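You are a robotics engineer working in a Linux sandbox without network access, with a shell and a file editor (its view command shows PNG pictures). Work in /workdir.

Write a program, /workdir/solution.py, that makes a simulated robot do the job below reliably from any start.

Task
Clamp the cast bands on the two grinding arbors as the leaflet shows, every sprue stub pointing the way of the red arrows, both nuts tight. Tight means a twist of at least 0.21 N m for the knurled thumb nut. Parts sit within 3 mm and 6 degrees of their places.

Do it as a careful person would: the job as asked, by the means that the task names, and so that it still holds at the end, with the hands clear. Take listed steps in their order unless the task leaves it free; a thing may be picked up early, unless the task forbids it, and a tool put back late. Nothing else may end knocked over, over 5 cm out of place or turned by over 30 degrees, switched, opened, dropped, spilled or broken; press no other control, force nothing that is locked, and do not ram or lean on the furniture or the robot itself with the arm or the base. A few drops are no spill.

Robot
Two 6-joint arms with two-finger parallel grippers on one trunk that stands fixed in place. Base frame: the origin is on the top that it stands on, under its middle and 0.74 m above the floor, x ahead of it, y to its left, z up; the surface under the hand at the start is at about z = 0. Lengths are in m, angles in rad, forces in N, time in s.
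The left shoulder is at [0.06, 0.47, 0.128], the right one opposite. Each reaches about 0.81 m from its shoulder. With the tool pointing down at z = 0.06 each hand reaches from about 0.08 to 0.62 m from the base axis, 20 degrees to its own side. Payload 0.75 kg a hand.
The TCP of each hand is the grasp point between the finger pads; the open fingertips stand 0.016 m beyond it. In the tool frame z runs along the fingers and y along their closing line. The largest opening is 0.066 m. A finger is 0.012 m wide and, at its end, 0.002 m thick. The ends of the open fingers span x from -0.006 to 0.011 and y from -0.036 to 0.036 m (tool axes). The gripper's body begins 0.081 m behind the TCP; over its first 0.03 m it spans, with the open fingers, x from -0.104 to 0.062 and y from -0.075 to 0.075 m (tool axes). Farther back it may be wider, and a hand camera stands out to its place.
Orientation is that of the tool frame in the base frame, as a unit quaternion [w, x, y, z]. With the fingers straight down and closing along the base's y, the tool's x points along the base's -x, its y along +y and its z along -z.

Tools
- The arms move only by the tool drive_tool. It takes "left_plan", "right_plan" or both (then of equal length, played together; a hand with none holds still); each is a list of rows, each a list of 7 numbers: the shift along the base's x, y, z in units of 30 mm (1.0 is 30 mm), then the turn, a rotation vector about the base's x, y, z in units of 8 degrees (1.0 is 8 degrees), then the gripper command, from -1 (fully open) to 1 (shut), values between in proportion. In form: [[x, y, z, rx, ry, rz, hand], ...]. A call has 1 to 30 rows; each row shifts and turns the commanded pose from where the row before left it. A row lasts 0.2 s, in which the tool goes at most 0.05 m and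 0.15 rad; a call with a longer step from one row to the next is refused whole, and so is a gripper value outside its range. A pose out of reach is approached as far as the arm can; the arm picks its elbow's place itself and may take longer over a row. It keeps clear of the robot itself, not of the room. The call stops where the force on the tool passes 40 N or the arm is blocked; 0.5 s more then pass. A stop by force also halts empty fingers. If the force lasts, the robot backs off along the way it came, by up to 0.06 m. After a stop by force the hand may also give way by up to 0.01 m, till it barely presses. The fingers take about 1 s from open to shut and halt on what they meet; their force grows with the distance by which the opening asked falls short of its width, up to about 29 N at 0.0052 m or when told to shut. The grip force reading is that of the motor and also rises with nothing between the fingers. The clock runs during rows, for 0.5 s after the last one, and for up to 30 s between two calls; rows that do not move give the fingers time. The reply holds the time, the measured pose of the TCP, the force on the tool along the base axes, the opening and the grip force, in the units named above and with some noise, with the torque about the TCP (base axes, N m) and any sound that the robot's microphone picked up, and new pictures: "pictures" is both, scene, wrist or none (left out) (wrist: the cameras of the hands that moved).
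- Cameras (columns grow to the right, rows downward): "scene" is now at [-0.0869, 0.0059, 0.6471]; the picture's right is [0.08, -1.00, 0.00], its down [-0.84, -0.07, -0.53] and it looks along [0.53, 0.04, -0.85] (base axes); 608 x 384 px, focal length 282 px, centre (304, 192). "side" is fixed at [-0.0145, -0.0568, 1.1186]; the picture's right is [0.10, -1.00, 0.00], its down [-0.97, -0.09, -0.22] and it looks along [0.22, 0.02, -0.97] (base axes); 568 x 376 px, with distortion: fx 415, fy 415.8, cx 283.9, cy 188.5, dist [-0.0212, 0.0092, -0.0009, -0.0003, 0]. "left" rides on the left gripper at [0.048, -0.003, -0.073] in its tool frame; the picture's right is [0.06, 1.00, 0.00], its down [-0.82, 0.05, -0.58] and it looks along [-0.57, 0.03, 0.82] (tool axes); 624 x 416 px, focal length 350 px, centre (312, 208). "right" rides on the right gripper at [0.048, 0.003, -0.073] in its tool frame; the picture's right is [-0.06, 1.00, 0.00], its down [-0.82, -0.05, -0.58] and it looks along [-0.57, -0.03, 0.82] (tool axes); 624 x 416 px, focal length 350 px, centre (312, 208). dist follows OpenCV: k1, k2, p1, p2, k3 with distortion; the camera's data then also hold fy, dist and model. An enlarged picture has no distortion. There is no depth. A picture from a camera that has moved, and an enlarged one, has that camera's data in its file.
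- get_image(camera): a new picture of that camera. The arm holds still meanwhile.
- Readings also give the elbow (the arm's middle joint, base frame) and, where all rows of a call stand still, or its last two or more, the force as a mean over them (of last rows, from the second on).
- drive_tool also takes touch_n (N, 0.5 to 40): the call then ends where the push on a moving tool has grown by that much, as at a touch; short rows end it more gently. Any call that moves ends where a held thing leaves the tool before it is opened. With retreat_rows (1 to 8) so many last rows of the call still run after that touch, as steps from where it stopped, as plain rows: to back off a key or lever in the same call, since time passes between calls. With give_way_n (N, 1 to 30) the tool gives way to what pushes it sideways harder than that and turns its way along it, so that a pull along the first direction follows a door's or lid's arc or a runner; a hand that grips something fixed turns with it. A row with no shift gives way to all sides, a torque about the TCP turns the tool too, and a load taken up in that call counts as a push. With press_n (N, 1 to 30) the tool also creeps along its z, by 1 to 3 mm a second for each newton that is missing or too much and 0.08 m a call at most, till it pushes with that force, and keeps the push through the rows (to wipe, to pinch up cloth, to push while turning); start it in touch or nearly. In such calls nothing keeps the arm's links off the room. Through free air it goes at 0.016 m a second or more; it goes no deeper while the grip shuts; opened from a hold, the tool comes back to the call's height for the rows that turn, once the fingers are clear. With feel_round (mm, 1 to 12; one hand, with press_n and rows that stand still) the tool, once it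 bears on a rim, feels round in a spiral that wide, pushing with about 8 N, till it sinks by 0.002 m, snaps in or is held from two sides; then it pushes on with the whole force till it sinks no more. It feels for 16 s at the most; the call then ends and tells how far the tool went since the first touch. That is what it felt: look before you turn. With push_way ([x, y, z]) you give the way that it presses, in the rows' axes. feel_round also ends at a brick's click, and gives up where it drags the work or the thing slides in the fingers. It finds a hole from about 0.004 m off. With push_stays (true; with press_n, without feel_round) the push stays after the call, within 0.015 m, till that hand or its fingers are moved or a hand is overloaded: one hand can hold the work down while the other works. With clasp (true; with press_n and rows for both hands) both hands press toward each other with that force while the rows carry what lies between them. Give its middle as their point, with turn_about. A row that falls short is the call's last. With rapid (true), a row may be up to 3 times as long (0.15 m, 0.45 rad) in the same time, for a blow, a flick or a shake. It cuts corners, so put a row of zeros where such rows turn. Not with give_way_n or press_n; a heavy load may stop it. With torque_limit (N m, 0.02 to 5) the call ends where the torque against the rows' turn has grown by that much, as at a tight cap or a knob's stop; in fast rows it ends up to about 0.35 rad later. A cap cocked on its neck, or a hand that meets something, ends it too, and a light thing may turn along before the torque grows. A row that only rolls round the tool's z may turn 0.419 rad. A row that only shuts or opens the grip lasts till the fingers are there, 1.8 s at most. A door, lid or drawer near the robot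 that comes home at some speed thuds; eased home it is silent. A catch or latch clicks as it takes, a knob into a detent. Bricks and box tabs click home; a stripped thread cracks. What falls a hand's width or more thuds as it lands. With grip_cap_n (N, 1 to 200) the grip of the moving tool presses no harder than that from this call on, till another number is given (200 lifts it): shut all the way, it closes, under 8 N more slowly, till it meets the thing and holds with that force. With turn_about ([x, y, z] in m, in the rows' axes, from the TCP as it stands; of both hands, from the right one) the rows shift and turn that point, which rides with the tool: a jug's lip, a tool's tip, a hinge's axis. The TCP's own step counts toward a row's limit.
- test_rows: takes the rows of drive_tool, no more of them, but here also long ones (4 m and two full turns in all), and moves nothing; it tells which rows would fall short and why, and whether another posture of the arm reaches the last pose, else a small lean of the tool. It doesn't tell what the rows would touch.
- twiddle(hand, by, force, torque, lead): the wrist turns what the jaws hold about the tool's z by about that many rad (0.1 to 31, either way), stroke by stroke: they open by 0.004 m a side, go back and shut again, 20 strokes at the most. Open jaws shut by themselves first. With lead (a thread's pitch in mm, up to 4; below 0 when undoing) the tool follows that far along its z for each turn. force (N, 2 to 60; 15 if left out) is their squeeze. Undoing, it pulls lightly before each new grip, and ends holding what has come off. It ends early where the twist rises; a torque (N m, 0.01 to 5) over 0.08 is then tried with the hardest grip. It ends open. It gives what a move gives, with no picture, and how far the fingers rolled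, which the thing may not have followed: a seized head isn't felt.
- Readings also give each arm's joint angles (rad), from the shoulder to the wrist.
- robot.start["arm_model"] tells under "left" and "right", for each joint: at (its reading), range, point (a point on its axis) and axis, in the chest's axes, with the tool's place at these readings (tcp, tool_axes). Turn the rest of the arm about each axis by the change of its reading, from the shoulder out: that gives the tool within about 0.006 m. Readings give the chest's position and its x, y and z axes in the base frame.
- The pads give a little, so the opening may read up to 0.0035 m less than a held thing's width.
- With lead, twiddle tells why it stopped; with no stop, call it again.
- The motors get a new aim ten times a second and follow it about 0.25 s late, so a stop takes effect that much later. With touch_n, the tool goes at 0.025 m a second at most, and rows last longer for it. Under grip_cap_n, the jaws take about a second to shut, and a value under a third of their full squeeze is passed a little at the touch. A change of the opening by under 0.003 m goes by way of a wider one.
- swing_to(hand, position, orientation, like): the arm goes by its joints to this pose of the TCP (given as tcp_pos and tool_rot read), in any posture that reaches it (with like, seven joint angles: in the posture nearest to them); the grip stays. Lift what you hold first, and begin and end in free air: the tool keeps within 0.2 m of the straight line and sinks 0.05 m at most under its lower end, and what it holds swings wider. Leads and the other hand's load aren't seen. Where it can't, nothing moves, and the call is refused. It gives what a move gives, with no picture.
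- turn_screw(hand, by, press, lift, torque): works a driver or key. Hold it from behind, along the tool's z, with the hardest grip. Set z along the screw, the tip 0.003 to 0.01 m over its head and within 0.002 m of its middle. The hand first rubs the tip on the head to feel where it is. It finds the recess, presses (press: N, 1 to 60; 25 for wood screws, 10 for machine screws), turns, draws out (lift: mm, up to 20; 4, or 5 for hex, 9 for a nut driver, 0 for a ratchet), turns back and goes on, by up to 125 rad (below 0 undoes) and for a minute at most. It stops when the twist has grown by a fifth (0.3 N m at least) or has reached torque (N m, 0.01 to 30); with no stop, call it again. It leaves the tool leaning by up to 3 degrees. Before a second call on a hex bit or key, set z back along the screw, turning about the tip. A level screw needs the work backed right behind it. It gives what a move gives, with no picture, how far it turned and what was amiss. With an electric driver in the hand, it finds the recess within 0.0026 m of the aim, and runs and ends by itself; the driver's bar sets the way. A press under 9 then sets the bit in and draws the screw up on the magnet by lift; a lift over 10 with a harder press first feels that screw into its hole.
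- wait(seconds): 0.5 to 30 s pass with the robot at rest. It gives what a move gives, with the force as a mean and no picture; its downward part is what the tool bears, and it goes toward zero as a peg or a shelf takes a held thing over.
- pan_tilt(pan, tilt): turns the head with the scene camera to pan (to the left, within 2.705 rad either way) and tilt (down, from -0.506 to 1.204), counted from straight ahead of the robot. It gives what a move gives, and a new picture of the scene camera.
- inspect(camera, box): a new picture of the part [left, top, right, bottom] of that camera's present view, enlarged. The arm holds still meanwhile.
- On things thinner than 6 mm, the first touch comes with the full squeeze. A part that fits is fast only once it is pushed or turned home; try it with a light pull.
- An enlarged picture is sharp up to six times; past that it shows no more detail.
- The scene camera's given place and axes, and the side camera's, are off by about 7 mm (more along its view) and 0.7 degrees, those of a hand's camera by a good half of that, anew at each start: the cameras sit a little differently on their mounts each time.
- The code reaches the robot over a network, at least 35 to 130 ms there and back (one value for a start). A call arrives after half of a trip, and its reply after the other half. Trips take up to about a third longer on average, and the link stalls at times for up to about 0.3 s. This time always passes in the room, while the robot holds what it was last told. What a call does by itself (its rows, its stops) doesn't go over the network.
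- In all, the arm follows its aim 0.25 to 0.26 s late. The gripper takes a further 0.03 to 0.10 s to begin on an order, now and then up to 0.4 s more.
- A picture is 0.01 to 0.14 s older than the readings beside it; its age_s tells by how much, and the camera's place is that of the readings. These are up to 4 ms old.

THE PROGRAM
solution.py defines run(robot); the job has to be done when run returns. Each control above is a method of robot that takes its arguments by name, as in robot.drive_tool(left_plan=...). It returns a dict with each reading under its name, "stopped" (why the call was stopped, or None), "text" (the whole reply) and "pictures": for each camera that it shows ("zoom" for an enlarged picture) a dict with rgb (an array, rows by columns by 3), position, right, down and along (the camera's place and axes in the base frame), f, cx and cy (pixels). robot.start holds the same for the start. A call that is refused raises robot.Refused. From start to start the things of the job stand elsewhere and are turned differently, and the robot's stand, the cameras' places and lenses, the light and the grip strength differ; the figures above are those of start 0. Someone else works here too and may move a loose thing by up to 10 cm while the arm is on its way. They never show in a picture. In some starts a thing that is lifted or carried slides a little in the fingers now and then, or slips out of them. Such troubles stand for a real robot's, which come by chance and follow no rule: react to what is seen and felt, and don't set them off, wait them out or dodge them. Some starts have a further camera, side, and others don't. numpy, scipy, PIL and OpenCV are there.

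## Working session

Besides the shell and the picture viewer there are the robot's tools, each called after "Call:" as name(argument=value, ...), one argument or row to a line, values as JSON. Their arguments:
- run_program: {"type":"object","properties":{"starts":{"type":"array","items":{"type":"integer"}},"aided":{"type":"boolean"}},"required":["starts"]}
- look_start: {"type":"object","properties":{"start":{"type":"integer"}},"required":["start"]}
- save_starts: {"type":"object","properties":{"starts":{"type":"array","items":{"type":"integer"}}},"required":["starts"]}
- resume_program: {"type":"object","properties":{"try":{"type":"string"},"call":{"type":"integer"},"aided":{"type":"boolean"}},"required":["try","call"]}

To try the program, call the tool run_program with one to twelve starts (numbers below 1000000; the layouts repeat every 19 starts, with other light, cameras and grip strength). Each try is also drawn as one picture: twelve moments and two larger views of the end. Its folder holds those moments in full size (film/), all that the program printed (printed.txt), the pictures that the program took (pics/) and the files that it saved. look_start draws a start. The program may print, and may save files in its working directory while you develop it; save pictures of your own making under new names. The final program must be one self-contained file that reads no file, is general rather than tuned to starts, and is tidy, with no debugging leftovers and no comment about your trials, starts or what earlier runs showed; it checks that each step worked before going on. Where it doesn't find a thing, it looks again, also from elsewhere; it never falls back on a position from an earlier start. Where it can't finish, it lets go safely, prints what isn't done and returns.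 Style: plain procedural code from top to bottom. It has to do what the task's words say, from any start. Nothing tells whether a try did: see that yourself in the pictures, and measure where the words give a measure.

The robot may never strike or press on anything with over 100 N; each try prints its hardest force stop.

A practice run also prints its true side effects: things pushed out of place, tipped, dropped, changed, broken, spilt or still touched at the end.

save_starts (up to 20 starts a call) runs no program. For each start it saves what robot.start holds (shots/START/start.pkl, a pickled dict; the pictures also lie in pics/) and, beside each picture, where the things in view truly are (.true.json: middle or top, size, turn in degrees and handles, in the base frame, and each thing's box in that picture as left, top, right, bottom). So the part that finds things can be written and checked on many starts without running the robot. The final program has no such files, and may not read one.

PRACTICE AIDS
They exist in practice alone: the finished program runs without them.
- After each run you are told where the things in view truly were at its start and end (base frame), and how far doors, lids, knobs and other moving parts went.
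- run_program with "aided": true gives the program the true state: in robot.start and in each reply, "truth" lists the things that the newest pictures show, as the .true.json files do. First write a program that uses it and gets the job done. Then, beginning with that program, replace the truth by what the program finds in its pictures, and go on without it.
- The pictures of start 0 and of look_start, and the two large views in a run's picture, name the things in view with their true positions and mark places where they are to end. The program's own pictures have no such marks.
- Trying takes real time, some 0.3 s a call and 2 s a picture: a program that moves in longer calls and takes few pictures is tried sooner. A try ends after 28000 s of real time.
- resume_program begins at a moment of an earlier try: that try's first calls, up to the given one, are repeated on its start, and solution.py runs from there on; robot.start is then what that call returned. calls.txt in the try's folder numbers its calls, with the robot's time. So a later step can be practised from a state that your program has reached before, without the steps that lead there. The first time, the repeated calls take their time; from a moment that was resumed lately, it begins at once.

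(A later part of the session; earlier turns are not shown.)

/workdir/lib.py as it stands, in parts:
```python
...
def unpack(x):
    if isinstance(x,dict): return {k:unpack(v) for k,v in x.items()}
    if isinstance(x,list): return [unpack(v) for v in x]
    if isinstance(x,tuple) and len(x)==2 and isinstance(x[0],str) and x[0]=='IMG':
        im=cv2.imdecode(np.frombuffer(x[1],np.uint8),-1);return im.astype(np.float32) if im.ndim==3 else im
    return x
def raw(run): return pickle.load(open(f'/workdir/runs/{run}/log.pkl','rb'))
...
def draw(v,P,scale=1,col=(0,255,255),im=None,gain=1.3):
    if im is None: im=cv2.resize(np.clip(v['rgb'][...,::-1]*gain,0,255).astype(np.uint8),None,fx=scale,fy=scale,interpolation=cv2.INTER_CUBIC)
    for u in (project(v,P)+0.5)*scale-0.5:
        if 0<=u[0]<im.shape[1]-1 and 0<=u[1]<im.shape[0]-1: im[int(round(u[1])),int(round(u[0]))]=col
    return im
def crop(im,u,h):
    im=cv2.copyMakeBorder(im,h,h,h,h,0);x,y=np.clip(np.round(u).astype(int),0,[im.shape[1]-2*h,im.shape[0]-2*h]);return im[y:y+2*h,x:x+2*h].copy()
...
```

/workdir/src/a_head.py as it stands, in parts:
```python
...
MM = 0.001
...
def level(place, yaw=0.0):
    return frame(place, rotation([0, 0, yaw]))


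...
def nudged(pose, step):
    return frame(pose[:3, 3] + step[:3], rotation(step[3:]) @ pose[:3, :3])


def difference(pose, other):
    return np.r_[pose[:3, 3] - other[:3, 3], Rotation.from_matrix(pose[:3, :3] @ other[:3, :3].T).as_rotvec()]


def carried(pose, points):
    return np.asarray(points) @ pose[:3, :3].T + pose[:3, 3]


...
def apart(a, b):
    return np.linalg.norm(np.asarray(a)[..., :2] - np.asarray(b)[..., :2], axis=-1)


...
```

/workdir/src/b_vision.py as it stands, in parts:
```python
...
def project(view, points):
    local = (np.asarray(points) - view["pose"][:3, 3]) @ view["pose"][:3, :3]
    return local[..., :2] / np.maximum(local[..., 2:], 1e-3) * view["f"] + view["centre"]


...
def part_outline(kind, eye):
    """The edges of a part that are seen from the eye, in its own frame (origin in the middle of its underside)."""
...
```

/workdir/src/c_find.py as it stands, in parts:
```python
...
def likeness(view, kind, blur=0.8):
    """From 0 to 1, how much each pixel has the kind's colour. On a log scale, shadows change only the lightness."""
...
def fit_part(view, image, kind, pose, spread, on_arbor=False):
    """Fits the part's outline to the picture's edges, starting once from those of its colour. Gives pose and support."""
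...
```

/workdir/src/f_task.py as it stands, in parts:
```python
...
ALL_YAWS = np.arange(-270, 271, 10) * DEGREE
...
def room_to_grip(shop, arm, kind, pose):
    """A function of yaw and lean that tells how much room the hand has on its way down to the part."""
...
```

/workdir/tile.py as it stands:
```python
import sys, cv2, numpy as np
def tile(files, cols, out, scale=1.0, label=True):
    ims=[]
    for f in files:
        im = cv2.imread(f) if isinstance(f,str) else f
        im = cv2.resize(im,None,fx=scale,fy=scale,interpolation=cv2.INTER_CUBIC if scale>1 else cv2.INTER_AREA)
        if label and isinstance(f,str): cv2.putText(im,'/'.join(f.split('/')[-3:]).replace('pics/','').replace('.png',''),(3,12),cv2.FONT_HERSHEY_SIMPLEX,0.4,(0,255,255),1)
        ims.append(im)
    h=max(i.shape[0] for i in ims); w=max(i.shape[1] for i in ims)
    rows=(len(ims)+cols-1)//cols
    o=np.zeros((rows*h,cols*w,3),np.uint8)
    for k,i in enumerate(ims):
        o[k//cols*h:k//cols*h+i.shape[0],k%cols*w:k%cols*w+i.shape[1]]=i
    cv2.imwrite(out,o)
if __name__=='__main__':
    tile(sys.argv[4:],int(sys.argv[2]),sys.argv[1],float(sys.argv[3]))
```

```bash
cd /workdir && ls runs | tail -15 && ls runs/020_start8 && cat lib.py tv.py sv2.py ed.py q4.py; nproc; free -g
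```

```text
019_start14
019_start15
019_start16
019_start17
019_start19
019_start4
019_start8
020_start16
020_start19
020_start20
020_start21
020_start23
020_start25
020_start26
020_start8
calls.txt
film
film.png
log.pkl
pics
printed.txt
solution.py
trace.txt
import pickle,glob
for _f in sorted(glob.glob('/workdir/src/[a-y]_*.py')): exec(compile(open(_f).read(),_f,'exec'))
np.set_printoptions(precision=4, suppress=True, linewidth=200)
from tile import tile
def unpack(x):
    if isinstance(x,dict): return {k:unpack(v) for k,v in x.items()}
    if isinstance(x,list): return [unpack(v) for v in x]
    if isinstance(x,tuple) and len(x)==2 and isinstance(x[0],str) and x[0]=='IMG':
        im=cv2.imdecode(np.frombuffer(x[1],np.uint8),-1);return im.astype(np.float32) if im.ndim==3 else im
    return x
def raw(run): return pickle.load(open(f'/workdir/runs/{run}/log.pkl','rb'))
def load(run,tags=None): return [(t,unpack(k) if tags is None or t in tags else k) for t,k in raw(run)]
def pic(r): return list(r['pictures'].values())[0]
def draw(v,P,scale=1,col=(0,255,255),im=None,gain=1.3):
    if im is None: im=cv2.resize(np.clip(v['rgb'][...,::-1]*gain,0,255).astype(np.uint8),None,fx=scale,fy=scale,interpolation=cv2.INTER_CUBIC)
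    for u in (project(v,P)+0.5)*scale-0.5:
        if 0<=u[0]<im.shape[1]-1 and 0<=u[1]<im.shape[0]-1: im[int(round(u[1])),int(round(u[0]))]=col
    return im
def crop(im,u,h):
    im=cv2.copyMakeBorder(im,h,h,h,h,0);x,y=np.clip(np.round(u).astype(int),0,[im.shape[1]-2*h,im.shape[0]-2*h]);return im[y:y+2*h,x:x+2*h].copy()
def kind_of(n):
    for k in SHAPES:
        if all(w in n for w in k.split()): return k
def truth(s):
    import json
    T={}
    for f in glob.glob(f'/workdir/shots/{s}/pics/*.true.json'):
        for t in json.load(open(f))['things']:
            if 'centre' in t: T[(t['name'],tuple(t['centre']))]=t
    return list(T.values())
import sys,re
# tv.py RUN [from to] [all]: compact trace
L=open(f'runs/{sys.argv[1]}/trace.txt').read().split('\n')
a,b=(int(sys.argv[2]),int(sys.argv[3])) if len(sys.argv)>3 else (0,99999)
full=len(sys.argv)>4
n=0
for l in L:
    m=re.match(r'  #(\d+)',l)
    if m: n=int(m.group(1))
    if not a<=n<=b: continue
    l=l.replace('np.float64','').replace('drive ','')
    l=re.sub(r'\s+',' ',l).replace('[ ','[').replace(' ]',']').strip()
    l=re.sub(r'(\d+\.\d\d)\d+',r'\1',l) if not l.startswith(('#','=')) else l
    if m and not full:
        k=re.search(r'left \[(.*)\]',l); big=k and max(abs(float(x)) for x in k.group(1).split())>5
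        txt=re.search(r'gap [\d.]+ [\d.]+ (.*?)(\||$)',l)
        if not big and not (txt and txt.group(1).strip()): continue
    if l.startswith('travel') and not full and float(l.split()[2])>0.005: continue
    print(l[:260] if not l.startswith('stock') else l[:330])
from lib import *
import sys
# sv2.py RUN kind tags cols scale [from to]
L=raw(sys.argv[1]);kind=sys.argv[2].replace('_',' ');tags=sys.argv[3].split(',');cols=int(sys.argv[4]);sc=float(sys.argv[5]);ims=[]
for i,(t,k) in enumerate(L):
    if t in tags and 'view' in k and kind in (k.get('kind'),'all'):
        v=unpack(k['view']);im=draw(v,np.zeros((0,3)),sc,gain=1.5)
        if k.get('T') is not None:
            T=k['T'];o=part_outline(k['kind'],carried(np.linalg.inv(T),v['pose'][:3,3])) if tilt_of(T)<0.2 else fallen_outline(v,k['kind'],T)
            im=draw(v,carried(T,o[:,:3]),sc,im=im)
        cv2.putText(im,f"{i} {t} {k.get('kind','')}",(3,12),0,0.45,(255,255,255),1);ims.append(im)
if len(sys.argv)>6: ims=ims[int(sys.argv[6]):int(sys.argv[7])]
print(len(ims));tile(ims,cols,'v/a.png')
def sub(f,pairs):
    s=open('/workdir/src/'+f).read()
    for a,b in pairs:
        assert s.count(a)>=1,(f,a)
        s=s.replace(a,b)
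    open('/workdir/src/'+f,'w').write(s)
def swap(f,name,new):
    import re
    s=open('/workdir/src/'+f).read()
    m=re.search(r'(?ms)^(@lru_cache\(None\)\n)?def %s\(.*?(?=^\n\n(def |@|# --|[A-Z_]+ =)|\n*\Z)'%name,s);assert m,(f,name)
    s=s[:m.start()]+(new.strip('\n')+'\n' if new else '')+s[m.end()+(0 if new else 2):]
    open('/workdir/src/'+f,'w').write(s)
from lib import *
import sys
from multiprocessing import Pool
def job(run):
    L=raw(run);it=[i for i,(t,k) in enumerate(L) if t=='truth'][0]
    shop=unpack([k for t,k in L[:it] if t=='shop'][-1]['shop']);shop['arms']=[dict(shoulder=np.array([0.06,s*0.47,0.128])) for s in(1,-1)]
    tiles=[unpack(k) for t,k in L[:it] if t=='tile'][-6:];found=[]
    for k in tiles: found+=sightings(shop,k['view'],k['middle'],(0.17,0.18))
    take_stock(shop,found);off=L[it][1]['off'];out=[]
    T=[t for t in L[it][1]['t'] if kind_of(t['name']) and 'centre' in t]
    for t in T:
        kind=kind_of(t['name']);c=np.array(t['centre'])+off
        m=[p for p in shop['parts'] if p['kind']==kind and apart(p['pose'][:3,3],c)<0.025];a=[p['score'] for p in found if p['kind']==kind and apart(p['pose'][:3,3],c)<0.025]
        if not m or (10<t['tilt']<170 and len(sys.argv)>1): out.append('%s %s t%d z%d %s %.2f'%('ok' if m else 'MISS',kind,t['tilt'],c[2]*1000,np.round(c[:2]*1000),max(a,default=0)))
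    for p in shop['parts']:
        if not any(kind_of(t['name'])==p['kind'] and apart(p['pose'][:3,3],np.array(t['centre'])+off)<0.025 for t in T): out.append('FALSE %s %s %.2f'%(p['kind'],np.round(p['pose'][:2,3]*1000),p['score']))
    return run[9:]+': '+'; '.join(out)
if __name__=='__main__':
    cv2.setNumThreads(1)
    for l in Pool(2).map(job,[r[5:] for r in sorted(glob.glob('runs/018_*'))],1): print(l)
2
               total        used        free      shared  buff/cache   available
Mem:               3           0           3           0           0           3
Swap:              0           0           0
```

```bash
cd /workdir && for r in 020_start16 020_start26; do echo == $r; cat runs/$r/printed.txt | head -20; python3 tv.py $r | tail -45 | cut -c1-220; done
```

```text
== 020_start16
drop black spacer [177.  11. 127.]
drop large collar [ 200. -316.  136.]
drop nut [231. -71. 134.]
nut tightened to 0.33 N m
Stopped: no nut was found. Not done: nut.
stroke [162.18 4.25 86.33 -239.72 -0.06] 2.63
stroke [163.09 2.35 85.65 -239.21 -0.07] 3.54
stroke [162.53 3.17 85.96 -239.68 0.18] 4.45
stroke [162.96 2.75 85.38 -239.81 0.30] 5.37
stroke [163.06 2.74 86.12 -239.13 -0.16] 6.28
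#543 832.9 l F [1.3, -2.6, 1.2] T -0.25 gap 0.0258 32.6 stopped in row 26 (left hand): the torque grew by the amount asked; the commanded pose is now the measured one
stroke [163.09 2.83 86.23 -106.80 0.43] 6.82
wring 0.14 [0. 0.14 0.2 0.23 0.21 0.24 0.24 0.27 0.25 0.25 0.27 0.26 0.26]
wring 0.14 [0. 0.21 0.23 0.24 0.28 0.25 0.29 0.29 0.26 0.25 0.33]
placed [-0.3 -0. -1.4 -0. 0.1 0.] sup 0.89 tint 0.70 stub 1
stock nut(224,-78)0.78
stock nut(224,-78)0.80
===== nut right [0.2248 -0.0783 0.] attempt 0
upright nut [225.08 -78.15 0.38] score 0.79 sup 1.0
free [64. -80. 0.] 0.04
stock nut(225,-78)0.78
stock nut(224,-78)0.78
stock nut(224,-78)0.79
===== nut right [0.2248 -0.0783 0.] attempt 1
upright nut [225.10 -77.84 0.24] score 0.79 sup 1.0
free [64. -80. 0.] 0.04
stock nut(225,-78)0.78
stock nut(225,-78)0.78
stock nut(225,-78)0.79
===== nut right [0.2258 -0.0783 0.] attempt 2
upright nut [224.94 -78.12 0.34] score 0.79 sup 1.0
free [64. -80. 0.] 0.04
stock
stock
stock
Traceback (most recent call last):
File "solution.py", line 1697, in run
assemble(robot, shop)
~~~~~~~~^^^^^^^^^^^^^
File "solution.py", line 1688, in assemble
fit_one(robot, shop, kind, shop["plate"] @ level(arbor + [0, 0, z], np.pi / 2 if kind == "bar" else np.pi))
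~~~~~~~^^^^^^^^^^^^^^^^^^^^^^^^^^^^^^^^^^^^^^^^^^^^^^^^^^^^^^^^^^^^^^^^^^^^^^^^^^^^^^^^^^^^^^^^^^^^^^^^^^^^
File "solution.py", line 1649, in fit_one
pose = next_part(robot, shop, kind)
File "solution.py", line 1643, in next_part
raise RuntimeError(f"no {kind} was found")
RuntimeError: no nut was found

cpu 113.70

== 020_start26
drop yellow band [177. -40. 131.]
drop yellow band [277. -79.  92.]
drop blue spacer [147. 133.  83.]
drop small collar [269.   4.  85.]
drop bar [402. -54.  98.]
nut tightened to 0.35 N m
Stopped: no nut was found. Not done: nut.
stroke [264.24 3.30 87.59 -229.95 0.01] 5.25
stroke [264.69 3.33 85.11 -229.97 -0.39] 6.16
stroke [267.91 -1.14 85.61 -228.81 1.06] 7.08
#616 921.4 l F [1.7, -5.4, -0.8] T -0.17 gap 0.0257 32.1 stopped in row 4 (left hand): the torque grew by the amount asked; the commanded pose is now the measured one
stroke [263.97 0.56 88.05 82.84 0.46] 7.15
wring 0.14 [0. 0.3 0.27 0.26 0.21 0.16]
wring 0.13 [0. 0.08 -0.09]
wring 0.16 [0. 0.15 0.26 0.35]
RESYNC [-0.39 8.42 -20.22 2.67 15.56 -0.27]
placed [-0.9 0.4 -1.5 -0.1 -0.2 -0.] sup 0.86 tint 0.79 stub 1
stock nut(325,-39)0.23
stock nut(319,-39)0.80
===== nut right [0.3196 -0.0397 0.] attempt 0
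upright nut [318.93 -39.38 0.72] score 0.79 sup 0.98
free [168. -40. 0.] 0.05
stock nut(325,-39)0.23
stock nut(325,-39)0.23
stock nut(319,-39)0.80
===== nut right [0.3196 -0.0397 0.] attempt 1
upright nut [319.02 -39.45 0.64] score 0.79 sup 1.0
free [168. -40. 0.] 0.05
stock nut(325,-39)0.23
stock nut(325,-39)0.23
stock nut(319,-39)0.80
===== nut right [0.3196 -0.0397 0.] attempt 2
upright nut [318.85 -39.70 0.79] score 0.79 sup 0.97
free [168. -40. 0.] 0.05
stock
stock
stock
Traceback (most recent call last):
File "solution.py", line 1697, in run
assemble(robot, shop)
~~~~~~~~^^^^^^^^^^^^^
File "solution.py", line 1688, in assemble
fit_one(robot, shop, kind, shop["plate"] @ level(arbor + [0, 0, z], np.pi / 2 if kind == "bar" else np.pi))
~~~~~~~^^^^^^^^^^^^^^^^^^^^^^^^^^^^^^^^^^^^^^^^^^^^^^^^^^^^^^^^^^^^^^^^^^^^^^^^^^^^^^^^^^^^^^^^^^^^^^^^^^^^
File "solution.py", line 1649, in fit_one
pose = next_part(robot, shop, kind)
File "solution.py", line 1643, in next_part
raise RuntimeError(f"no {kind} was found")
RuntimeError: no nut was found

cpu 141.90
```

```bash
cd /workdir && rm -f v/*.png && cat > m1.py <<'E'
from lib import *
import sys
ims=[]
for run in sys.argv[1:]:
    L=raw(run)
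    k=unpack([k for t,k in L if t=='shop'][-1]);shop=k['shop'];v=k['view']
    im=draw(v,shop['clutter'],2,col=(0,0,255))
    ims.append(crop(im,project(v,shop['plate'][:3,3])*2,260))
    ims.append(crop(draw(v,np.zeros((0,3)),2),project(v,shop['plate'][:3,3])*2,260))
    print(run,shop['arbors']*1000,v['pose'][:3,3])
tile(ims,4,'v/a.png')
E
python3 m1.py 020_start16 020_start26 020_start8 020_start25
```

```text
020_start16 [[162.9183   2.7237   0.    ]
 [161.9828 -81.2711   0.    ]] [-0.1086 -0.0063  0.6315]
020_start26 [[264.9693   3.2774   0.    ]
 [265.6225 -80.7201   0.    ]] [-0.1038 -0.0144  0.6381]
020_start8 [[218.2199  60.9685   0.    ]
 [218.6923 -23.0301   0.    ]] [-0.1163 -0.0064  0.6348]
020_start25 [[266.1917  65.6189   0.    ]
 [265.3796 -18.3772   0.    ]] [-0.1048 -0.0001  0.6267]
```

View /workdir/v/a.png

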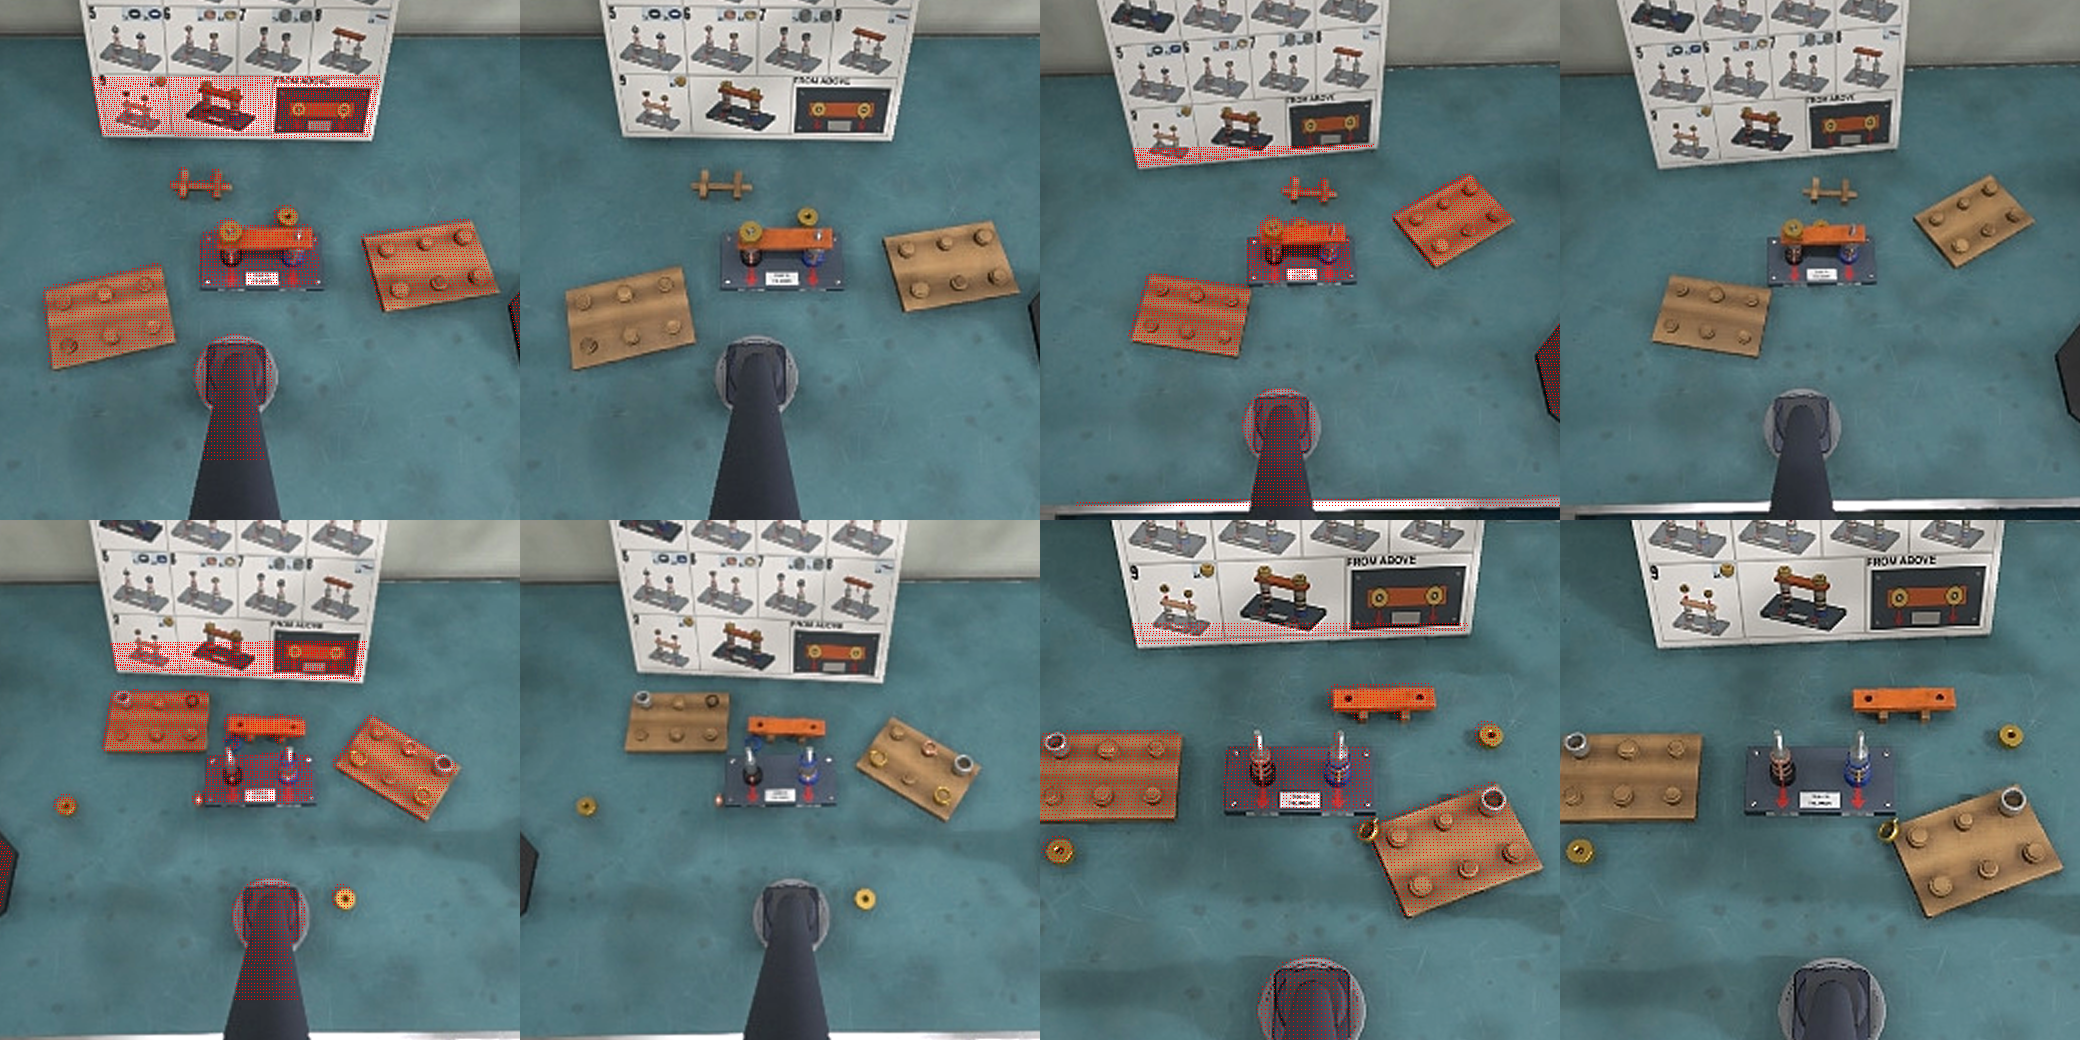

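```bash
cd /workdir && cat > m2.py <<'E'
from lib import *
import sys
for run,kind,P in (('020_start16','nut',[225,-78,0]),('020_start26','nut',[319,-39.4,0]),('020_start8','blue spacer',[282,60,0])):
    L=raw(run)
    k=unpack([k for t,k in L if t=='shop'][-1]);shop=k['shop']
    arms={}
    for t,k in L:
        if t=='cal0': arms[k['arm']['hand']]=unpack(k['arm'])
    shop['arms']=list(arms.values());shop['parts']=[p for p in shop['parts'] if apart(p['pose'][:3,3],np.array(P)*MM)>0.02]
    pose=level(np.array(P)*MM)
    for h,arm in arms.items():
        for name,cl in (('with',shop['clutter']),('without',shop['clutter'][:0])):
            c=room_to_grip(dict(shop,clutter=cl),arm,kind,pose)
            print(run,h,name,' '.join('%d'%(c(y)*1000) if c(y)>-1 else '-' for y in ALL_YAWS))
E
python3 m2.py; python3 tv.py 020_start25 | tail -120 | cut -c1-200 | head -130
```

```text
020_start16 left with - - - - - - - - - - - - - - - - - - - - - - - - - - - - - - - - - - - - - - - - - - - - - - - - - - - - - - -
020_start16 left without - - - - - - - - - - - - - - - - - - - - - - - - - - - - - - - - - - - - - - - - - - - - - - - - - - - - - - -
020_start16 right with - - - - - - - - - - - - - - - - - 0 0 0 0 0 0 0 0 0 0 0 0 0 0 0 0 0 0 0 0 0 0 0 0 0 0 0 0 0 0 0 0 0 0 - - - -
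020_start16 right without - - - - - - - - - - - - - - - - - 0 2 1 0 0 5 6 8 1 0 0 0 0 5 9 5 4 0 0 2 1 0 0 1 6 7 7 7 7 7 7 7 7 4 - - - -
020_start26 left with - - - - - - - - - - - - - - - - - - - - - - - - - - - - - - - - - - - - - - - - - - - - - - - - - - - - - - -
020_start26 left without - - - - - - - - - - - - - - - - - - - - - - - - - - - - - - - - - - - - - - - - - - - - - - - - - - - - - - -
020_start26 right with - - - - - - - - - - - - - - - - 0 0 0 0 0 0 0 0 0 0 0 0 0 0 0 0 0 0 0 0 0 0 0 0 0 0 0 0 0 0 0 0 0 0 - - - - -
020_start26 right without - - - - - - - - - - - - - - - - 5 5 4 2 3 2 0 0 0 0 5 11 5 0 0 0 0 2 4 3 5 4 4 5 5 4 1 1 5 7 5 2 2 5 - - - - -
020_start8 left with - - - - 0 0 0 0 0 0 0 0 0 0 0 0 0 0 0 0 0 0 0 0 0 0 0 0 0 0 0 0 0 0 0 0 0 0 - - - - - - - - - - - - - - - - -
020_start8 left without - - - - 0 1 1 1 1 0 0 0 0 0 0 0 0 0 0 0 0 0 0 0 0 0 0 0 0 0 0 0 0 0 0 0 0 0 - - - - - - - - - - - - - - - - -
020_start8 right with - - - - - - - - - - - - - - - - - - - - - - - - - - - - - - - - - - - - - - - - - - - - - - - - - - - - - - -
020_start8 right without - - - - - - - - - - - - - - - - - - - - - - - - - - - - - - - - - - - - - - - - - - - - - - - - - - - - - - -
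stock bar(364,-72)0.72 large(223,-186)0.82 nut(319,-197)0.77 nut(172,282)0.75 small(297,299)0.80 yello(190,-52)0.28
stock bar(364,-76)0.73 large(223,-186)0.82 nut(319,-197)0.77 nut(172,282)0.75 small(297,298)0.88 yello(314,-217)0.29
===== yellow band right [0.314 -0.217 0.021] attempt 9
upright yellow band [315.30 -201.52 23.5] score 0.02 sup 0.54
fallen [325.80 -198.86 12.06] tilt 89.69 175.05 foot -0.30 score 0.36 sup 0.33
upright yellow band [313.52 -216.18 20.90] score 0.00 sup 0.02
fallen [316.82 -196.90 27.62] tilt 10.41 -53.71 foot 22.25 score 0.33 sup 0.54
free [168. 24. 0.] 0.05
plan [-29.80 -60.] 0.01 0.04 0.02
upright yellow band [287.99 -227.90 21.07] score -0.0 sup 0.01
fallen [314.22 -196.19 24.72] tilt 57.19 141.29 foot 13.02 score 0.37 sup 0.5
leaning place [280. -260. 4. -60.00 36.00] 0.02 763
righting [-26.71 0. 36.] 0.01 0.03
upright yellow band [284.22 -226.43 21.] score -0.0 sup 0.0
fallen [313.98 -196.23 25.02] tilt 58.92 142.81 foot 13.22 score 0.37 sup 0.48
stock bar(364,-72)0.71 large(223,-186)0.82 nut(319,-197)0.76 nut(171,282)0.75 small(297,298)0.80 yello(188,-52)0.28
stock bar(364,-72)0.71 large(223,-186)0.82 nut(319,-197)0.76 nut(171,282)0.75 small(297,299)0.80 yello(188,-52)0.28
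stock bar(364,-76)0.73 large(223,-186)0.82 nut(319,-197)0.76 nut(171,282)0.75 small(297,298)0.90 yello(295,-197)0.23
===== yellow band right [0.295 -0.197 0.021] attempt 10
upright yellow band [313.84 -199.83 23.5] score 0.02 sup 0.45
fallen [325.65 -199.52 10.06] tilt 59.86 -18.79 foot -1.79 score 0.39 sup 0.25
upright yellow band [297.29 -202.37 20.88] score 0.00 sup 0.05
fallen [321.93 -199.68 21.09] tilt 85.08 -32.06 foot 8.65 score 0.40 sup 0.26
stock bar(364,-72)0.71 large(223,-186)0.82 nut(319,-197)0.76 nut(171,282)0.75 small(297,299)0.80 yello(188,-52)0.28
stock bar(364,-72)0.72 large(223,-186)0.82 nut(319,-197)0.77 nut(172,282)0.75 small(298,299)0.80 yello(188,-52)0.28
stock bar(364,-76)0.73 large(223,-186)0.82 nut(319,-197)0.77 nut(172,282)0.75 small(297,298)0.85 yello(314,-218)0.24
===== yellow band right [0.314 -0.218 0.021] attempt 11
upright yellow band [315.10 -201.48 23.5] score 0.02 sup 0.56
fallen [332.72 -193.29 -10.13] tilt 54.20 -2.04 foot -21.61 score 0.39 sup 0.32
upright yellow band [306.72 -209.99 21.17] score 0.00 sup 0.06
fallen [316.87 -196.89 27.30] tilt 7.97 -61.62 foot 22.40 score 0.32 sup 0.53
stub 135.19 0.00
stock bar(364,-72)0.71 large(223,-186)0.82 nut(319,-197)0.76 nut(172,282)0.75 small(297,298)0.80 yello(188,-52)0.28
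stock bar(364,-72)0.71 large(223,-186)0.82 nut(319,-197)0.77 nut(171,282)0.74 small(297,299)0.80 yello(188,-52)0.28
stock bar(364,-76)0.73 large(223,-186)0.82 nut(319,-197)0.77 nut(171,282)0.74 small(297,298)0.92 yello(188,-52)0.28
===== yellow band right [0.189 -0.052 0.021] attempt 12
upright yellow band [196.11 -49.60 11.42] score 0.06 sup 0.28
fallen [196.51 -51.37 10.43] tilt 64.84 -116.66 foot -1.62 score 0.50 sup 0.66
stock bar(364,-72)0.71 large(223,-186)0.82 nut(319,-197)0.76 nut(172,282)0.75 small(297,299)0.80 yello(188,-52)0.28
stock bar(364,-72)0.71 large(223,-186)0.82 nut(319,-197)0.76 nut(172,282)0.75 small(298,299)0.80 yello(188,-52)0.28
stock bar(364,-76)0.73 large(223,-186)0.82 nut(319,-197)0.76 nut(172,282)0.75 small(297,298)0.84 yello(295,-198)0.25
===== yellow band right [0.295 -0.198 0.021] attempt 13
upright yellow band [314.19 -199.93 23.5] score 0.02 sup 0.47
fallen [316.71 -202.67 35.01] tilt 84.30 -14.62 foot 22.55 score 0.4 sup 0.36
upright yellow band [297.52 -204.84 20.63] score 0.00 sup 0.04
fallen [321.39 -196.98 28.93] tilt 86.12 -11.74 foot 16.49 score 0.36 sup 0.26
stock bar(364,-72)0.72 large(223,-186)0.82 nut(319,-197)0.77 nut(172,282)0.74 small(298,299)0.80 yello(190,-52)0.28
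stock bar(364,-72)0.71 large(223,-186)0.82 nut(319,-197)0.76 nut(171,282)0.75 small(297,298)0.80 yello(188,-52)0.28
stock bar(364,-76)0.73 large(223,-186)0.82 nut(319,-197)0.76 nut(171,282)0.75 small(297,298)0.91 yello(314,-216)0.30
===== yellow band right [0.314 -0.216 0.021] attempt 14
upright yellow band [315.18 -200.97 23.5] score 0.02 sup 0.55
fallen [319.53 -204.07 31.73] tilt 88.98 -13.10 foot 19.34 score 0.38 sup 0.31
upright yellow band [301.88 -205.14 20.98] score 0.00 sup 0.05
fallen [316.76 -196.80 27.68] tilt 32.50 131.96 foot 18.55 score 0.32 sup 0.52
leaning place [320. -280. 4. -60.00 -32.50] 0.02 1103
righting [131.95 0. -32.50] 0.00 0.03
upright yellow band [312.30 -181.48 21.08] score 0.00 sup 0.07
fallen [319.77 -200.23 22.77] tilt 12.65 131.88 foot 16.96 score 0.36 sup 0.54
free [168. 24. 0.] 0.05
plan [105.71 100.] 0.01 0.03 0.02
upright yellow band [288.99 -230.75 21.18] score -0.0 sup 0.02
fallen [318.96 -201.34 21.82] tilt 8.52 106.48 foot 16.81 score 0.32 sup 0.44
stock bar(364,-72)0.71 large(223,-186)0.82 nut(319,-197)0.76 nut(171,282)0.75 small(297,298)0.80 yello(188,-52)0.28
stock bar(364,-72)0.71 large(223,-186)0.82 nut(319,-197)0.76 nut(172,282)0.75 small(298,299)0.80 yello(188,-52)0.28
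stock bar(362,-70)0.74 large(223,-186)0.82 nut(319,-197)0.76 nut(172,282)0.75 small(297,298)0.83 yello(188,-52)0.28
===== yellow band left [0.189 -0.052 0.021] attempt 15
#1110 1934.6 l F [-4.4, 18.9, -4.5] T -0.09 gap 0.0327 0.1 | to [189. -52. 118. 0. 0.] left [5.8 -0.5 -2.4 0.2 0.2]
RESYNC [-10.80 17.27 -23.78 1.52 11.05 -6.26]
upright yellow band [198.77 -49.22 2.5] score 0.23 sup 0.36
fallen [198.01 -50.93 5.78] tilt 41.36 82.26 foot -4.48 score 0.63 sup 0.6
#1112 1940.5 l F [8.4, -3.9, 1.4] T 0.11 gap 0.0327 0.0 | to [330. 430. 170. 0. 0.] left [-3.6 -2. 6.1 -0.4 -0.5]
RESYNC [4.80 -21.10 -0.63 5. 11.70 -3.77]
stock bar(364,-72)0.72 large(223,-186)0.82 nut(319,-197)0.77 nut(172,282)0.74 small(297,299)0.80
stock bar(364,-72)0.72 large(223,-186)0.82 nut(319,-197)0.76 nut(172,282)0.75 small(298,299)0.80
#1130 1968.8 l F [0.1, -2.5, -2.6] T 0.08 gap 0.0327 0.1 | to [266.1 73.6 118. -150. 0.] left [-0.4 -5.1 5.5 -0.4 -0.1]
stock bar(364,-76)0.73 large(223,-186)0.82 nut(319,-197)0.76 nut(172,282)0.75 small(297,298)0.88 yello(314,-216)0.30
===== yellow band right [0.314 -0.216 0.021] attempt 16
upright yellow band [315.11 -201.33 23.5] score 0.01 sup 0.53
fallen [323.19 -202.01 20.91] tilt 89.37 -14.69 foot 8.51 score 0.37 sup 0.31
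upright yellow band [331.83 -207.22 20.64] score 0.00 sup 0.06
fallen [316.84 -196.68 28.01] tilt 30.59 131.40 foot 19.18 score 0.32 sup 0.52
leaning place [320. -280. 4. -60.00 -30.59] 0.02 1157
righting [131.40 0. -30.59] 0.00 0.03
upright yellow band [305.80 -185.65 21.82] score 0.00 sup 0.07
fallen [321.09 -201.68 26.03] tilt 53.65 -65.46 foot 14.58 score 0.35 sup 0.46
leaning place [160. 40. 4. 150.01 36.00] 0.02 763
righting [102.53 0. 36.] 0.01 0.03
upright yellow band [318.89 -201.57 19.65] score 0.00 sup 0.64
fallen [319.01 -202.07 23.37] tilt 47.41 -80.79 foot 12.45 score 0.34 sup 0.45
stock bar(364,-72)0.72 large(223,-186)0.82 nut(319,-197)0.77 nut(171,282)0.75 small(297,299)0.80
stock bar(364,-72)0.71 large(223,-186)0.82 nut(319,-197)0.76 nut(172,282)0.74 small(297,299)0.80
#1200 2112.7 r F [-5.3, -11.8, -1.9] T 0.12 gap 0.0369 0.2 | to [266.1 -26.4 118. 0. 0.] left [5.4 2.3 1.3 -0.3 0.3]
RESYNC [-10.04 16.57 -31.46 3.47 15.84 -4.94]
RESYNC [6.52 -16.22 28.89 1.10 -14.63 -2.19]
stock bar(364,-76)0.73 large(223,-186)0.82 nut(319,-197)0.76 nut(172,282)0.74 small(297,298)0.87 yello(295,-197)0.24
===== yellow band right [0.295 -0.197 0.021] attempt 17
upright yellow band [313.82 -199.74 23.5] score 0.01 sup 0.46
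fallen [319.12 -202.28 27.26] tilt 84.68 -13.39 foot 14.81 score 0.38 sup 0.31
upright yellow band [299.01 -204.64 21.05] score 0.00 sup 0.05
fallen [321.12 -196.32 28.68] tilt 84.70 -23.01 foot 16.25 score 0.37 sup 0.29
stock bar(364,-72)0.72 large(223,-186)0.82 nut(319,-197)0.77 nut(172,282)0.74 small(297,299)0.80
stock bar(364,-72)0.71 large(223,-186)0.82 nut(319,-197)0.76 nut(172,282)0.74 small(298,299)0.80
RESYNC [-3.87 14.26 -21.75 -0.04 9.61 -0.56]
RESYNC [3.42 -22.57 18.97 -0.45 -0.83 9.73]
stock bar(364,-76)0.73 large(223,-186)0.82 nut(319,-197)0.76 nut(172,282)0.74 small(297,298)0.90
Traceback (most recent call last):
File "solution.py", line 1697, in run
assemble(robot, shop)
~~~~~~~~^^^^^^^^^^^^^
File "solution.py", line 1688, in assemble
fit_one(robot, shop, kind, shop["plate"] @ level(arbor + [0, 0, z], np.pi / 2 if kind == "bar" else np.pi))
~~~~~~~^^^^^^^^^^^^^^^^^^^^^^^^^^^^^^^^^^^^^^^^^^^^^^^^^^^^^^^^^^^^^^^^^^^^^^^^^^^^^^^^^^^^^^^^^^^^^^^^^^^^
File "solution.py", line 1649, in fit_one
pose = next_part(robot, shop, kind)
File "solution.py", line 1643, in next_part
raise RuntimeError(f"no {kind} was found")
RuntimeError: no yellow band was found

cpu 463.14
```

```bash
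cd /workdir && for r in runs/017_* runs/018_* runs/019_* runs/020_*; do [ -f $r/trace.txt ] && awk -v r=${r:5} '/^upright/{k=$2" "$3} /^fallen/{n=split($0,a," "); s=a[n-2]; u=a[n]; t=""; for(i=1;i<=n;i++) if(a[i]=="tilt") t=a[i+1]; if(t>25 && u>0.44) printf "%s %s t%d %.2f/%.2f\n", r,k,t,s,u}' $r/trace.txt; done | awk '{key=$1" "$2; if($3!~/^t/ && $3!~/^\[/) key=key" "$3; v[key]=v[key]" "$(NF-1)":"$NF} END{for(k in v) print k, v[k]}' | sort | cut -c1-260; grep -l "moved\|someone" runs/*/printed.txt | head -3; ls runs | cut -c1-3 | uniq -c
```

```text
019_start1 blue spacer  t41:0.54/0.76 t39:0.69/0.95
019_start17 black spacer  t25:0.55/0.70
020_start16 large collar  t86:0.70/0.83 t88:0.69/0.72
020_start21 black spacer  t25:0.42/0.62
020_start21 nut  t28:0.52/0.54
020_start21 rose band  t25:0.51/0.80
020_start25 black spacer  t26:0.35/0.70
020_start25 yellow band  t53:0.63/0.64 t33:0.34/0.51 t57:0.39/0.50 t56:0.36/0.49 t52:0.37/0.47 t57:0.35/0.48 t55:0.33/0.54 t57:0.67/0.60 t57:0.37/0.50 t58:0.37/0.49 t64:0.50/0.66 t32:0.32/0.53 t41:0.64/0.60 t30:0.32/0.53 t53:0.35/0.47 t47:0.34/0.46
020_start26 blue spacer  t41:0.68/0.67 t41:0.72/0.72
runs/008_start0/printed.txt
      1 002
      1 003
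      1 004
      1 005
      4 007
      1 008
      1 009
      1 010
      1 011
      1 012
      1 013
      3 014
      1 015
      6 016
      1 017
      8 018
      8 019
      8 020
```

```bash
cd /workdir && cat > n1.py <<'E'
from lib import *
import sys
# nut fits: support against depth start
for run in sorted(glob.glob('runs/019_*')+glob.glob('runs/020_*')):
    try: L=raw(run[5:])
    except Exception: continue
    out=[]
    for t,k in L:
        if t=='held' and k['kind']=='nut':
            v=unpack(k['view']);image=likeness(v,'nut',1.0);held=k['held'];expected=v['tool']@held
            axes=np.kron(np.eye(2),v['tool'][:3,:3]);spread=axes@np.diag(np.array([0.8*MM,0.5*MM,0.8*MM,0.01,0.02,0.02])**2)@axes.T
            sight=expected[:3,3]+[0,0,0.016]-v['pose'][:3,3];sight/=np.linalg.norm(sight)
            s=''
            for d in (-4,-2,0,2,4):
                p,sup=fit_part(v,image,'nut',nudged(expected,np.r_[sight*d*MM,0,0,0]),spread)
                e=difference(np.linalg.inv(v['tool'])@p,held)[:3]*1000
                s+=' | %.2f %4.1f %4.1f %4.1f'%(sup,*e)
            print(run[5:],np.round(held[:3,3]*1000,1),s,'used',np.round(difference(np.linalg.inv(v['tool'])@k['T'],held)[:3]*1000,1))
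E
python3 n1.py
```

```text
019_start1 [-1.2 -0.  23. ]  | 0.93  1.8  0.1 -1.9 | 0.93  1.3  0.1 -1.4 | 0.93  1.0  0.1 -1.0 | 0.94  0.4  0.1 -0.5 | 0.70 -1.3 -0.0  1.3 used [ 0.9  0.1 -1. ]
019_start1 [ 0.1 -0.  23.3]  | 0.81  1.4  0.0 -2.3 | 0.79  0.8 -0.0 -1.6 | 0.79  0.4 -0.0 -1.2 | 0.81  0.0 -0.0 -0.8 | 0.84 -0.6 -0.0 -0.2 used [ 0.3 -0.  -1.2]
019_start14 [-1.  -0.  22.4]  | 0.87  2.4 -0.1 -1.9 | 0.83  1.6  0.0 -1.0 | 0.83  1.0  0.1 -0.4 | 0.82  0.6  0.1  0.1 | 0.60 -1.3  0.1  2.4 used [ 1.   0.1 -0.3]
019_start14 [ 0.6  0.  23. ]  | 0.55  2.3  0.0 -0.7 | 0.69  1.2  0.1  0.1 | 0.58  0.6  0.0  1.2 | 0.59 -0.1 -0.0  1.9 | 0.84 -0.9 -0.1  3.1 used [ 0.6 -0.   1.2]
019_start15 [-0.4  0.  23.5]  | 0.54  0.8  0.5 -3.4 | 0.65 -0.2  0.4 -2.3 | 0.37 -0.9 -0.2 -1.2 | 0.41 -1.8 -0.6  0.8 | 0.32 -2.4 -0.9  2.3 used [-1.7  0.2 -0.3]
019_start15 [ 0.   0.  22.4]  | 0.42  0.8  0.5 -3.3 | 0.57 -0.2  0.3 -2.1 | 0.58 -1.1  0.3 -1.0 | 0.59 -2.0  0.1 -0.0 | 0.38 -2.6 -0.7  2.4 used [-1.4  0.2 -0.7]
019_start17 [-0.4  0.  22.5]  | 0.63  1.5 -0.4 -2.9 | 0.60  0.8 -0.3 -2.0 | 0.57  0.0 -0.2 -1.1 | 0.74 -1.1 -0.2  0.5 | 0.75 -1.4 -0.2  0.8 used [ 0.1 -0.2 -1.2]
019_start17 [ 0.7  0.  22.7]  | 0.60  1.7 -0.2 -2.2 | 0.84  0.1 -0.1  0.1 | 0.84 -0.5 -0.1  0.8 | 0.87 -1.0 -0.1  1.4 | 0.86 -1.4 -0.0  1.8 used [-0.5 -0.1  0.8]
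019_start4 [ 1.2 -0.  22.5]  | 0.58  1.7 -0.0 -2.8 | 0.55  0.9  0.1 -1.8 | 0.73 -0.4 -0.0  0.1 | 0.77 -1.0  0.0  0.7 | 0.79 -1.6  0.0  1.3 used [-0.5 -0.   0.2]
019_start4 [-1.3  0.1 19.8]  | 0.55  1.9  0.1 -2.5 | 0.60  1.0  0.1 -1.6 | 0.86 -0.3  0.1  0.1 | 0.87 -0.8  0.0  0.6 | 0.84 -1.4 -0.0  1.2 used [-0.3  0.1  0.1]
019_start4 [-1.7  0.2 19.9]  | 0.57  2.3 -0.0 -2.7 | 0.57  1.7 -0.0 -2.1 | 0.81  0.1 -0.1 -0.0 | 0.83 -0.5 -0.1  0.6 | 0.84 -1.1 -0.1  1.1 used [ 0.  -0.1  0. ]
020_start16 [ 0.4  0.  23.4]  | 0.60  1.2  0.1 -2.2 | 0.60  0.5  0.1 -1.4 | 0.65 -0.1  0.1 -0.7 | 0.85 -1.6  0.2  1.3 | 0.87 -2.1  0.2  1.9 used [-0.1  0.  -0.8]
020_start21 [ 0.9  0.  22.7]  | 0.60  2.3  0.4 -2.4 | 0.54  1.1  0.2 -0.9 | 0.60  0.1  0.7  0.3 | 0.86 -1.7  0.1  2.8 | 0.86 -2.2  0.1  3.4 used [-0.4  0.4  1.2]
020_start21 [ 0.   0.  23.1]  | 0.89  1.1 -0.1 -1.6 | 0.83  0.5 -0.1 -1.0 | 0.83  0.0 -0.1 -0.5 | 0.86 -0.4 -0.0 -0.0 | 0.85 -1.2  0.0  0.8 used [ 0.1 -0.1 -0.5]
020_start26 [ 0.2  0.  23.4]  | 0.63  1.2 -0.3 -2.4 | 0.59  0.5 -0.3 -1.6 | 0.63 -0.6 -0.2 -0.5 | 0.62 -1.1 -0.2  0.0 | 0.58 -1.7 -0.1  0.7 used [-0.6 -0.2 -0.5]
020_start26 [-0.3 -0.2 22.9]  | 0.54  1.9 -0.2 -2.2 | 0.61  0.6 -0.1 -0.7 | 0.62 -0.2 -0.0  0.1 | 0.61 -0.8  0.0  0.8 | 0.92 -1.4  0.0  1.8 used [-0.2 -0.   0.2]
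020_start26 [-0.6 -0.2 23.1]  | 0.51  1.7 -0.4 -4.7 | 0.40  0.2 -0.2 -2.8 | 0.43 -0.7 -0.2 -1.9 | 0.36 -2.0  0.4  1.3 | 0.33 -3.0  0.5  2.7 used [-2.9  0.1  1.2]
```

```bash
cd /workdir && rm -f v/*.png && cat > n2.py <<'E'
from lib import *
ims=[]
for run,idx in (('020_start16',0),('020_start21',0),('019_start14',1),('019_start1',0),('019_start15',0),('020_start26',2)):
    k=[k for t,k in raw(run) if t=='held' and k['kind']=='nut'][idx]
    v=unpack(k['view']);image=likeness(v,'nut',1.0);held=k['held'];expected=v['tool']@held
    axes=np.kron(np.eye(2),v['tool'][:3,:3]);spread=axes@np.diag(np.array([0.8*MM,0.5*MM,0.8*MM,0.01,0.02,0.02])**2)@axes.T
    sight=expected[:3,3]+[0,0,0.016]-v['pose'][:3,3];sight/=np.linalg.norm(sight)
    im=draw(v,np.zeros((0,3)),2,gain=1.4)
    for d,col in ((0,(0,0,255)),(4,(255,255,0))):
        p,sup=fit_part(v,image,'nut',nudged(expected,np.r_[sight*d*MM,0,0,0]),spread)
        o=part_outline('nut',carried(np.linalg.inv(p),v['pose'][:3,3]))
        for u in (project(v,carried(p,o[:,:3]))+0.5)*2-0.5: cv2.circle(im,(int(round(u[0])),int(round(u[1]))),1,col,-1)
    ims.append(crop(im,project(v,carried(p,[0,0,0.013]))*2,280))
tile(ims,3,'v/a.png')
E
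python3 n2.py
```

```text
(no output)
```

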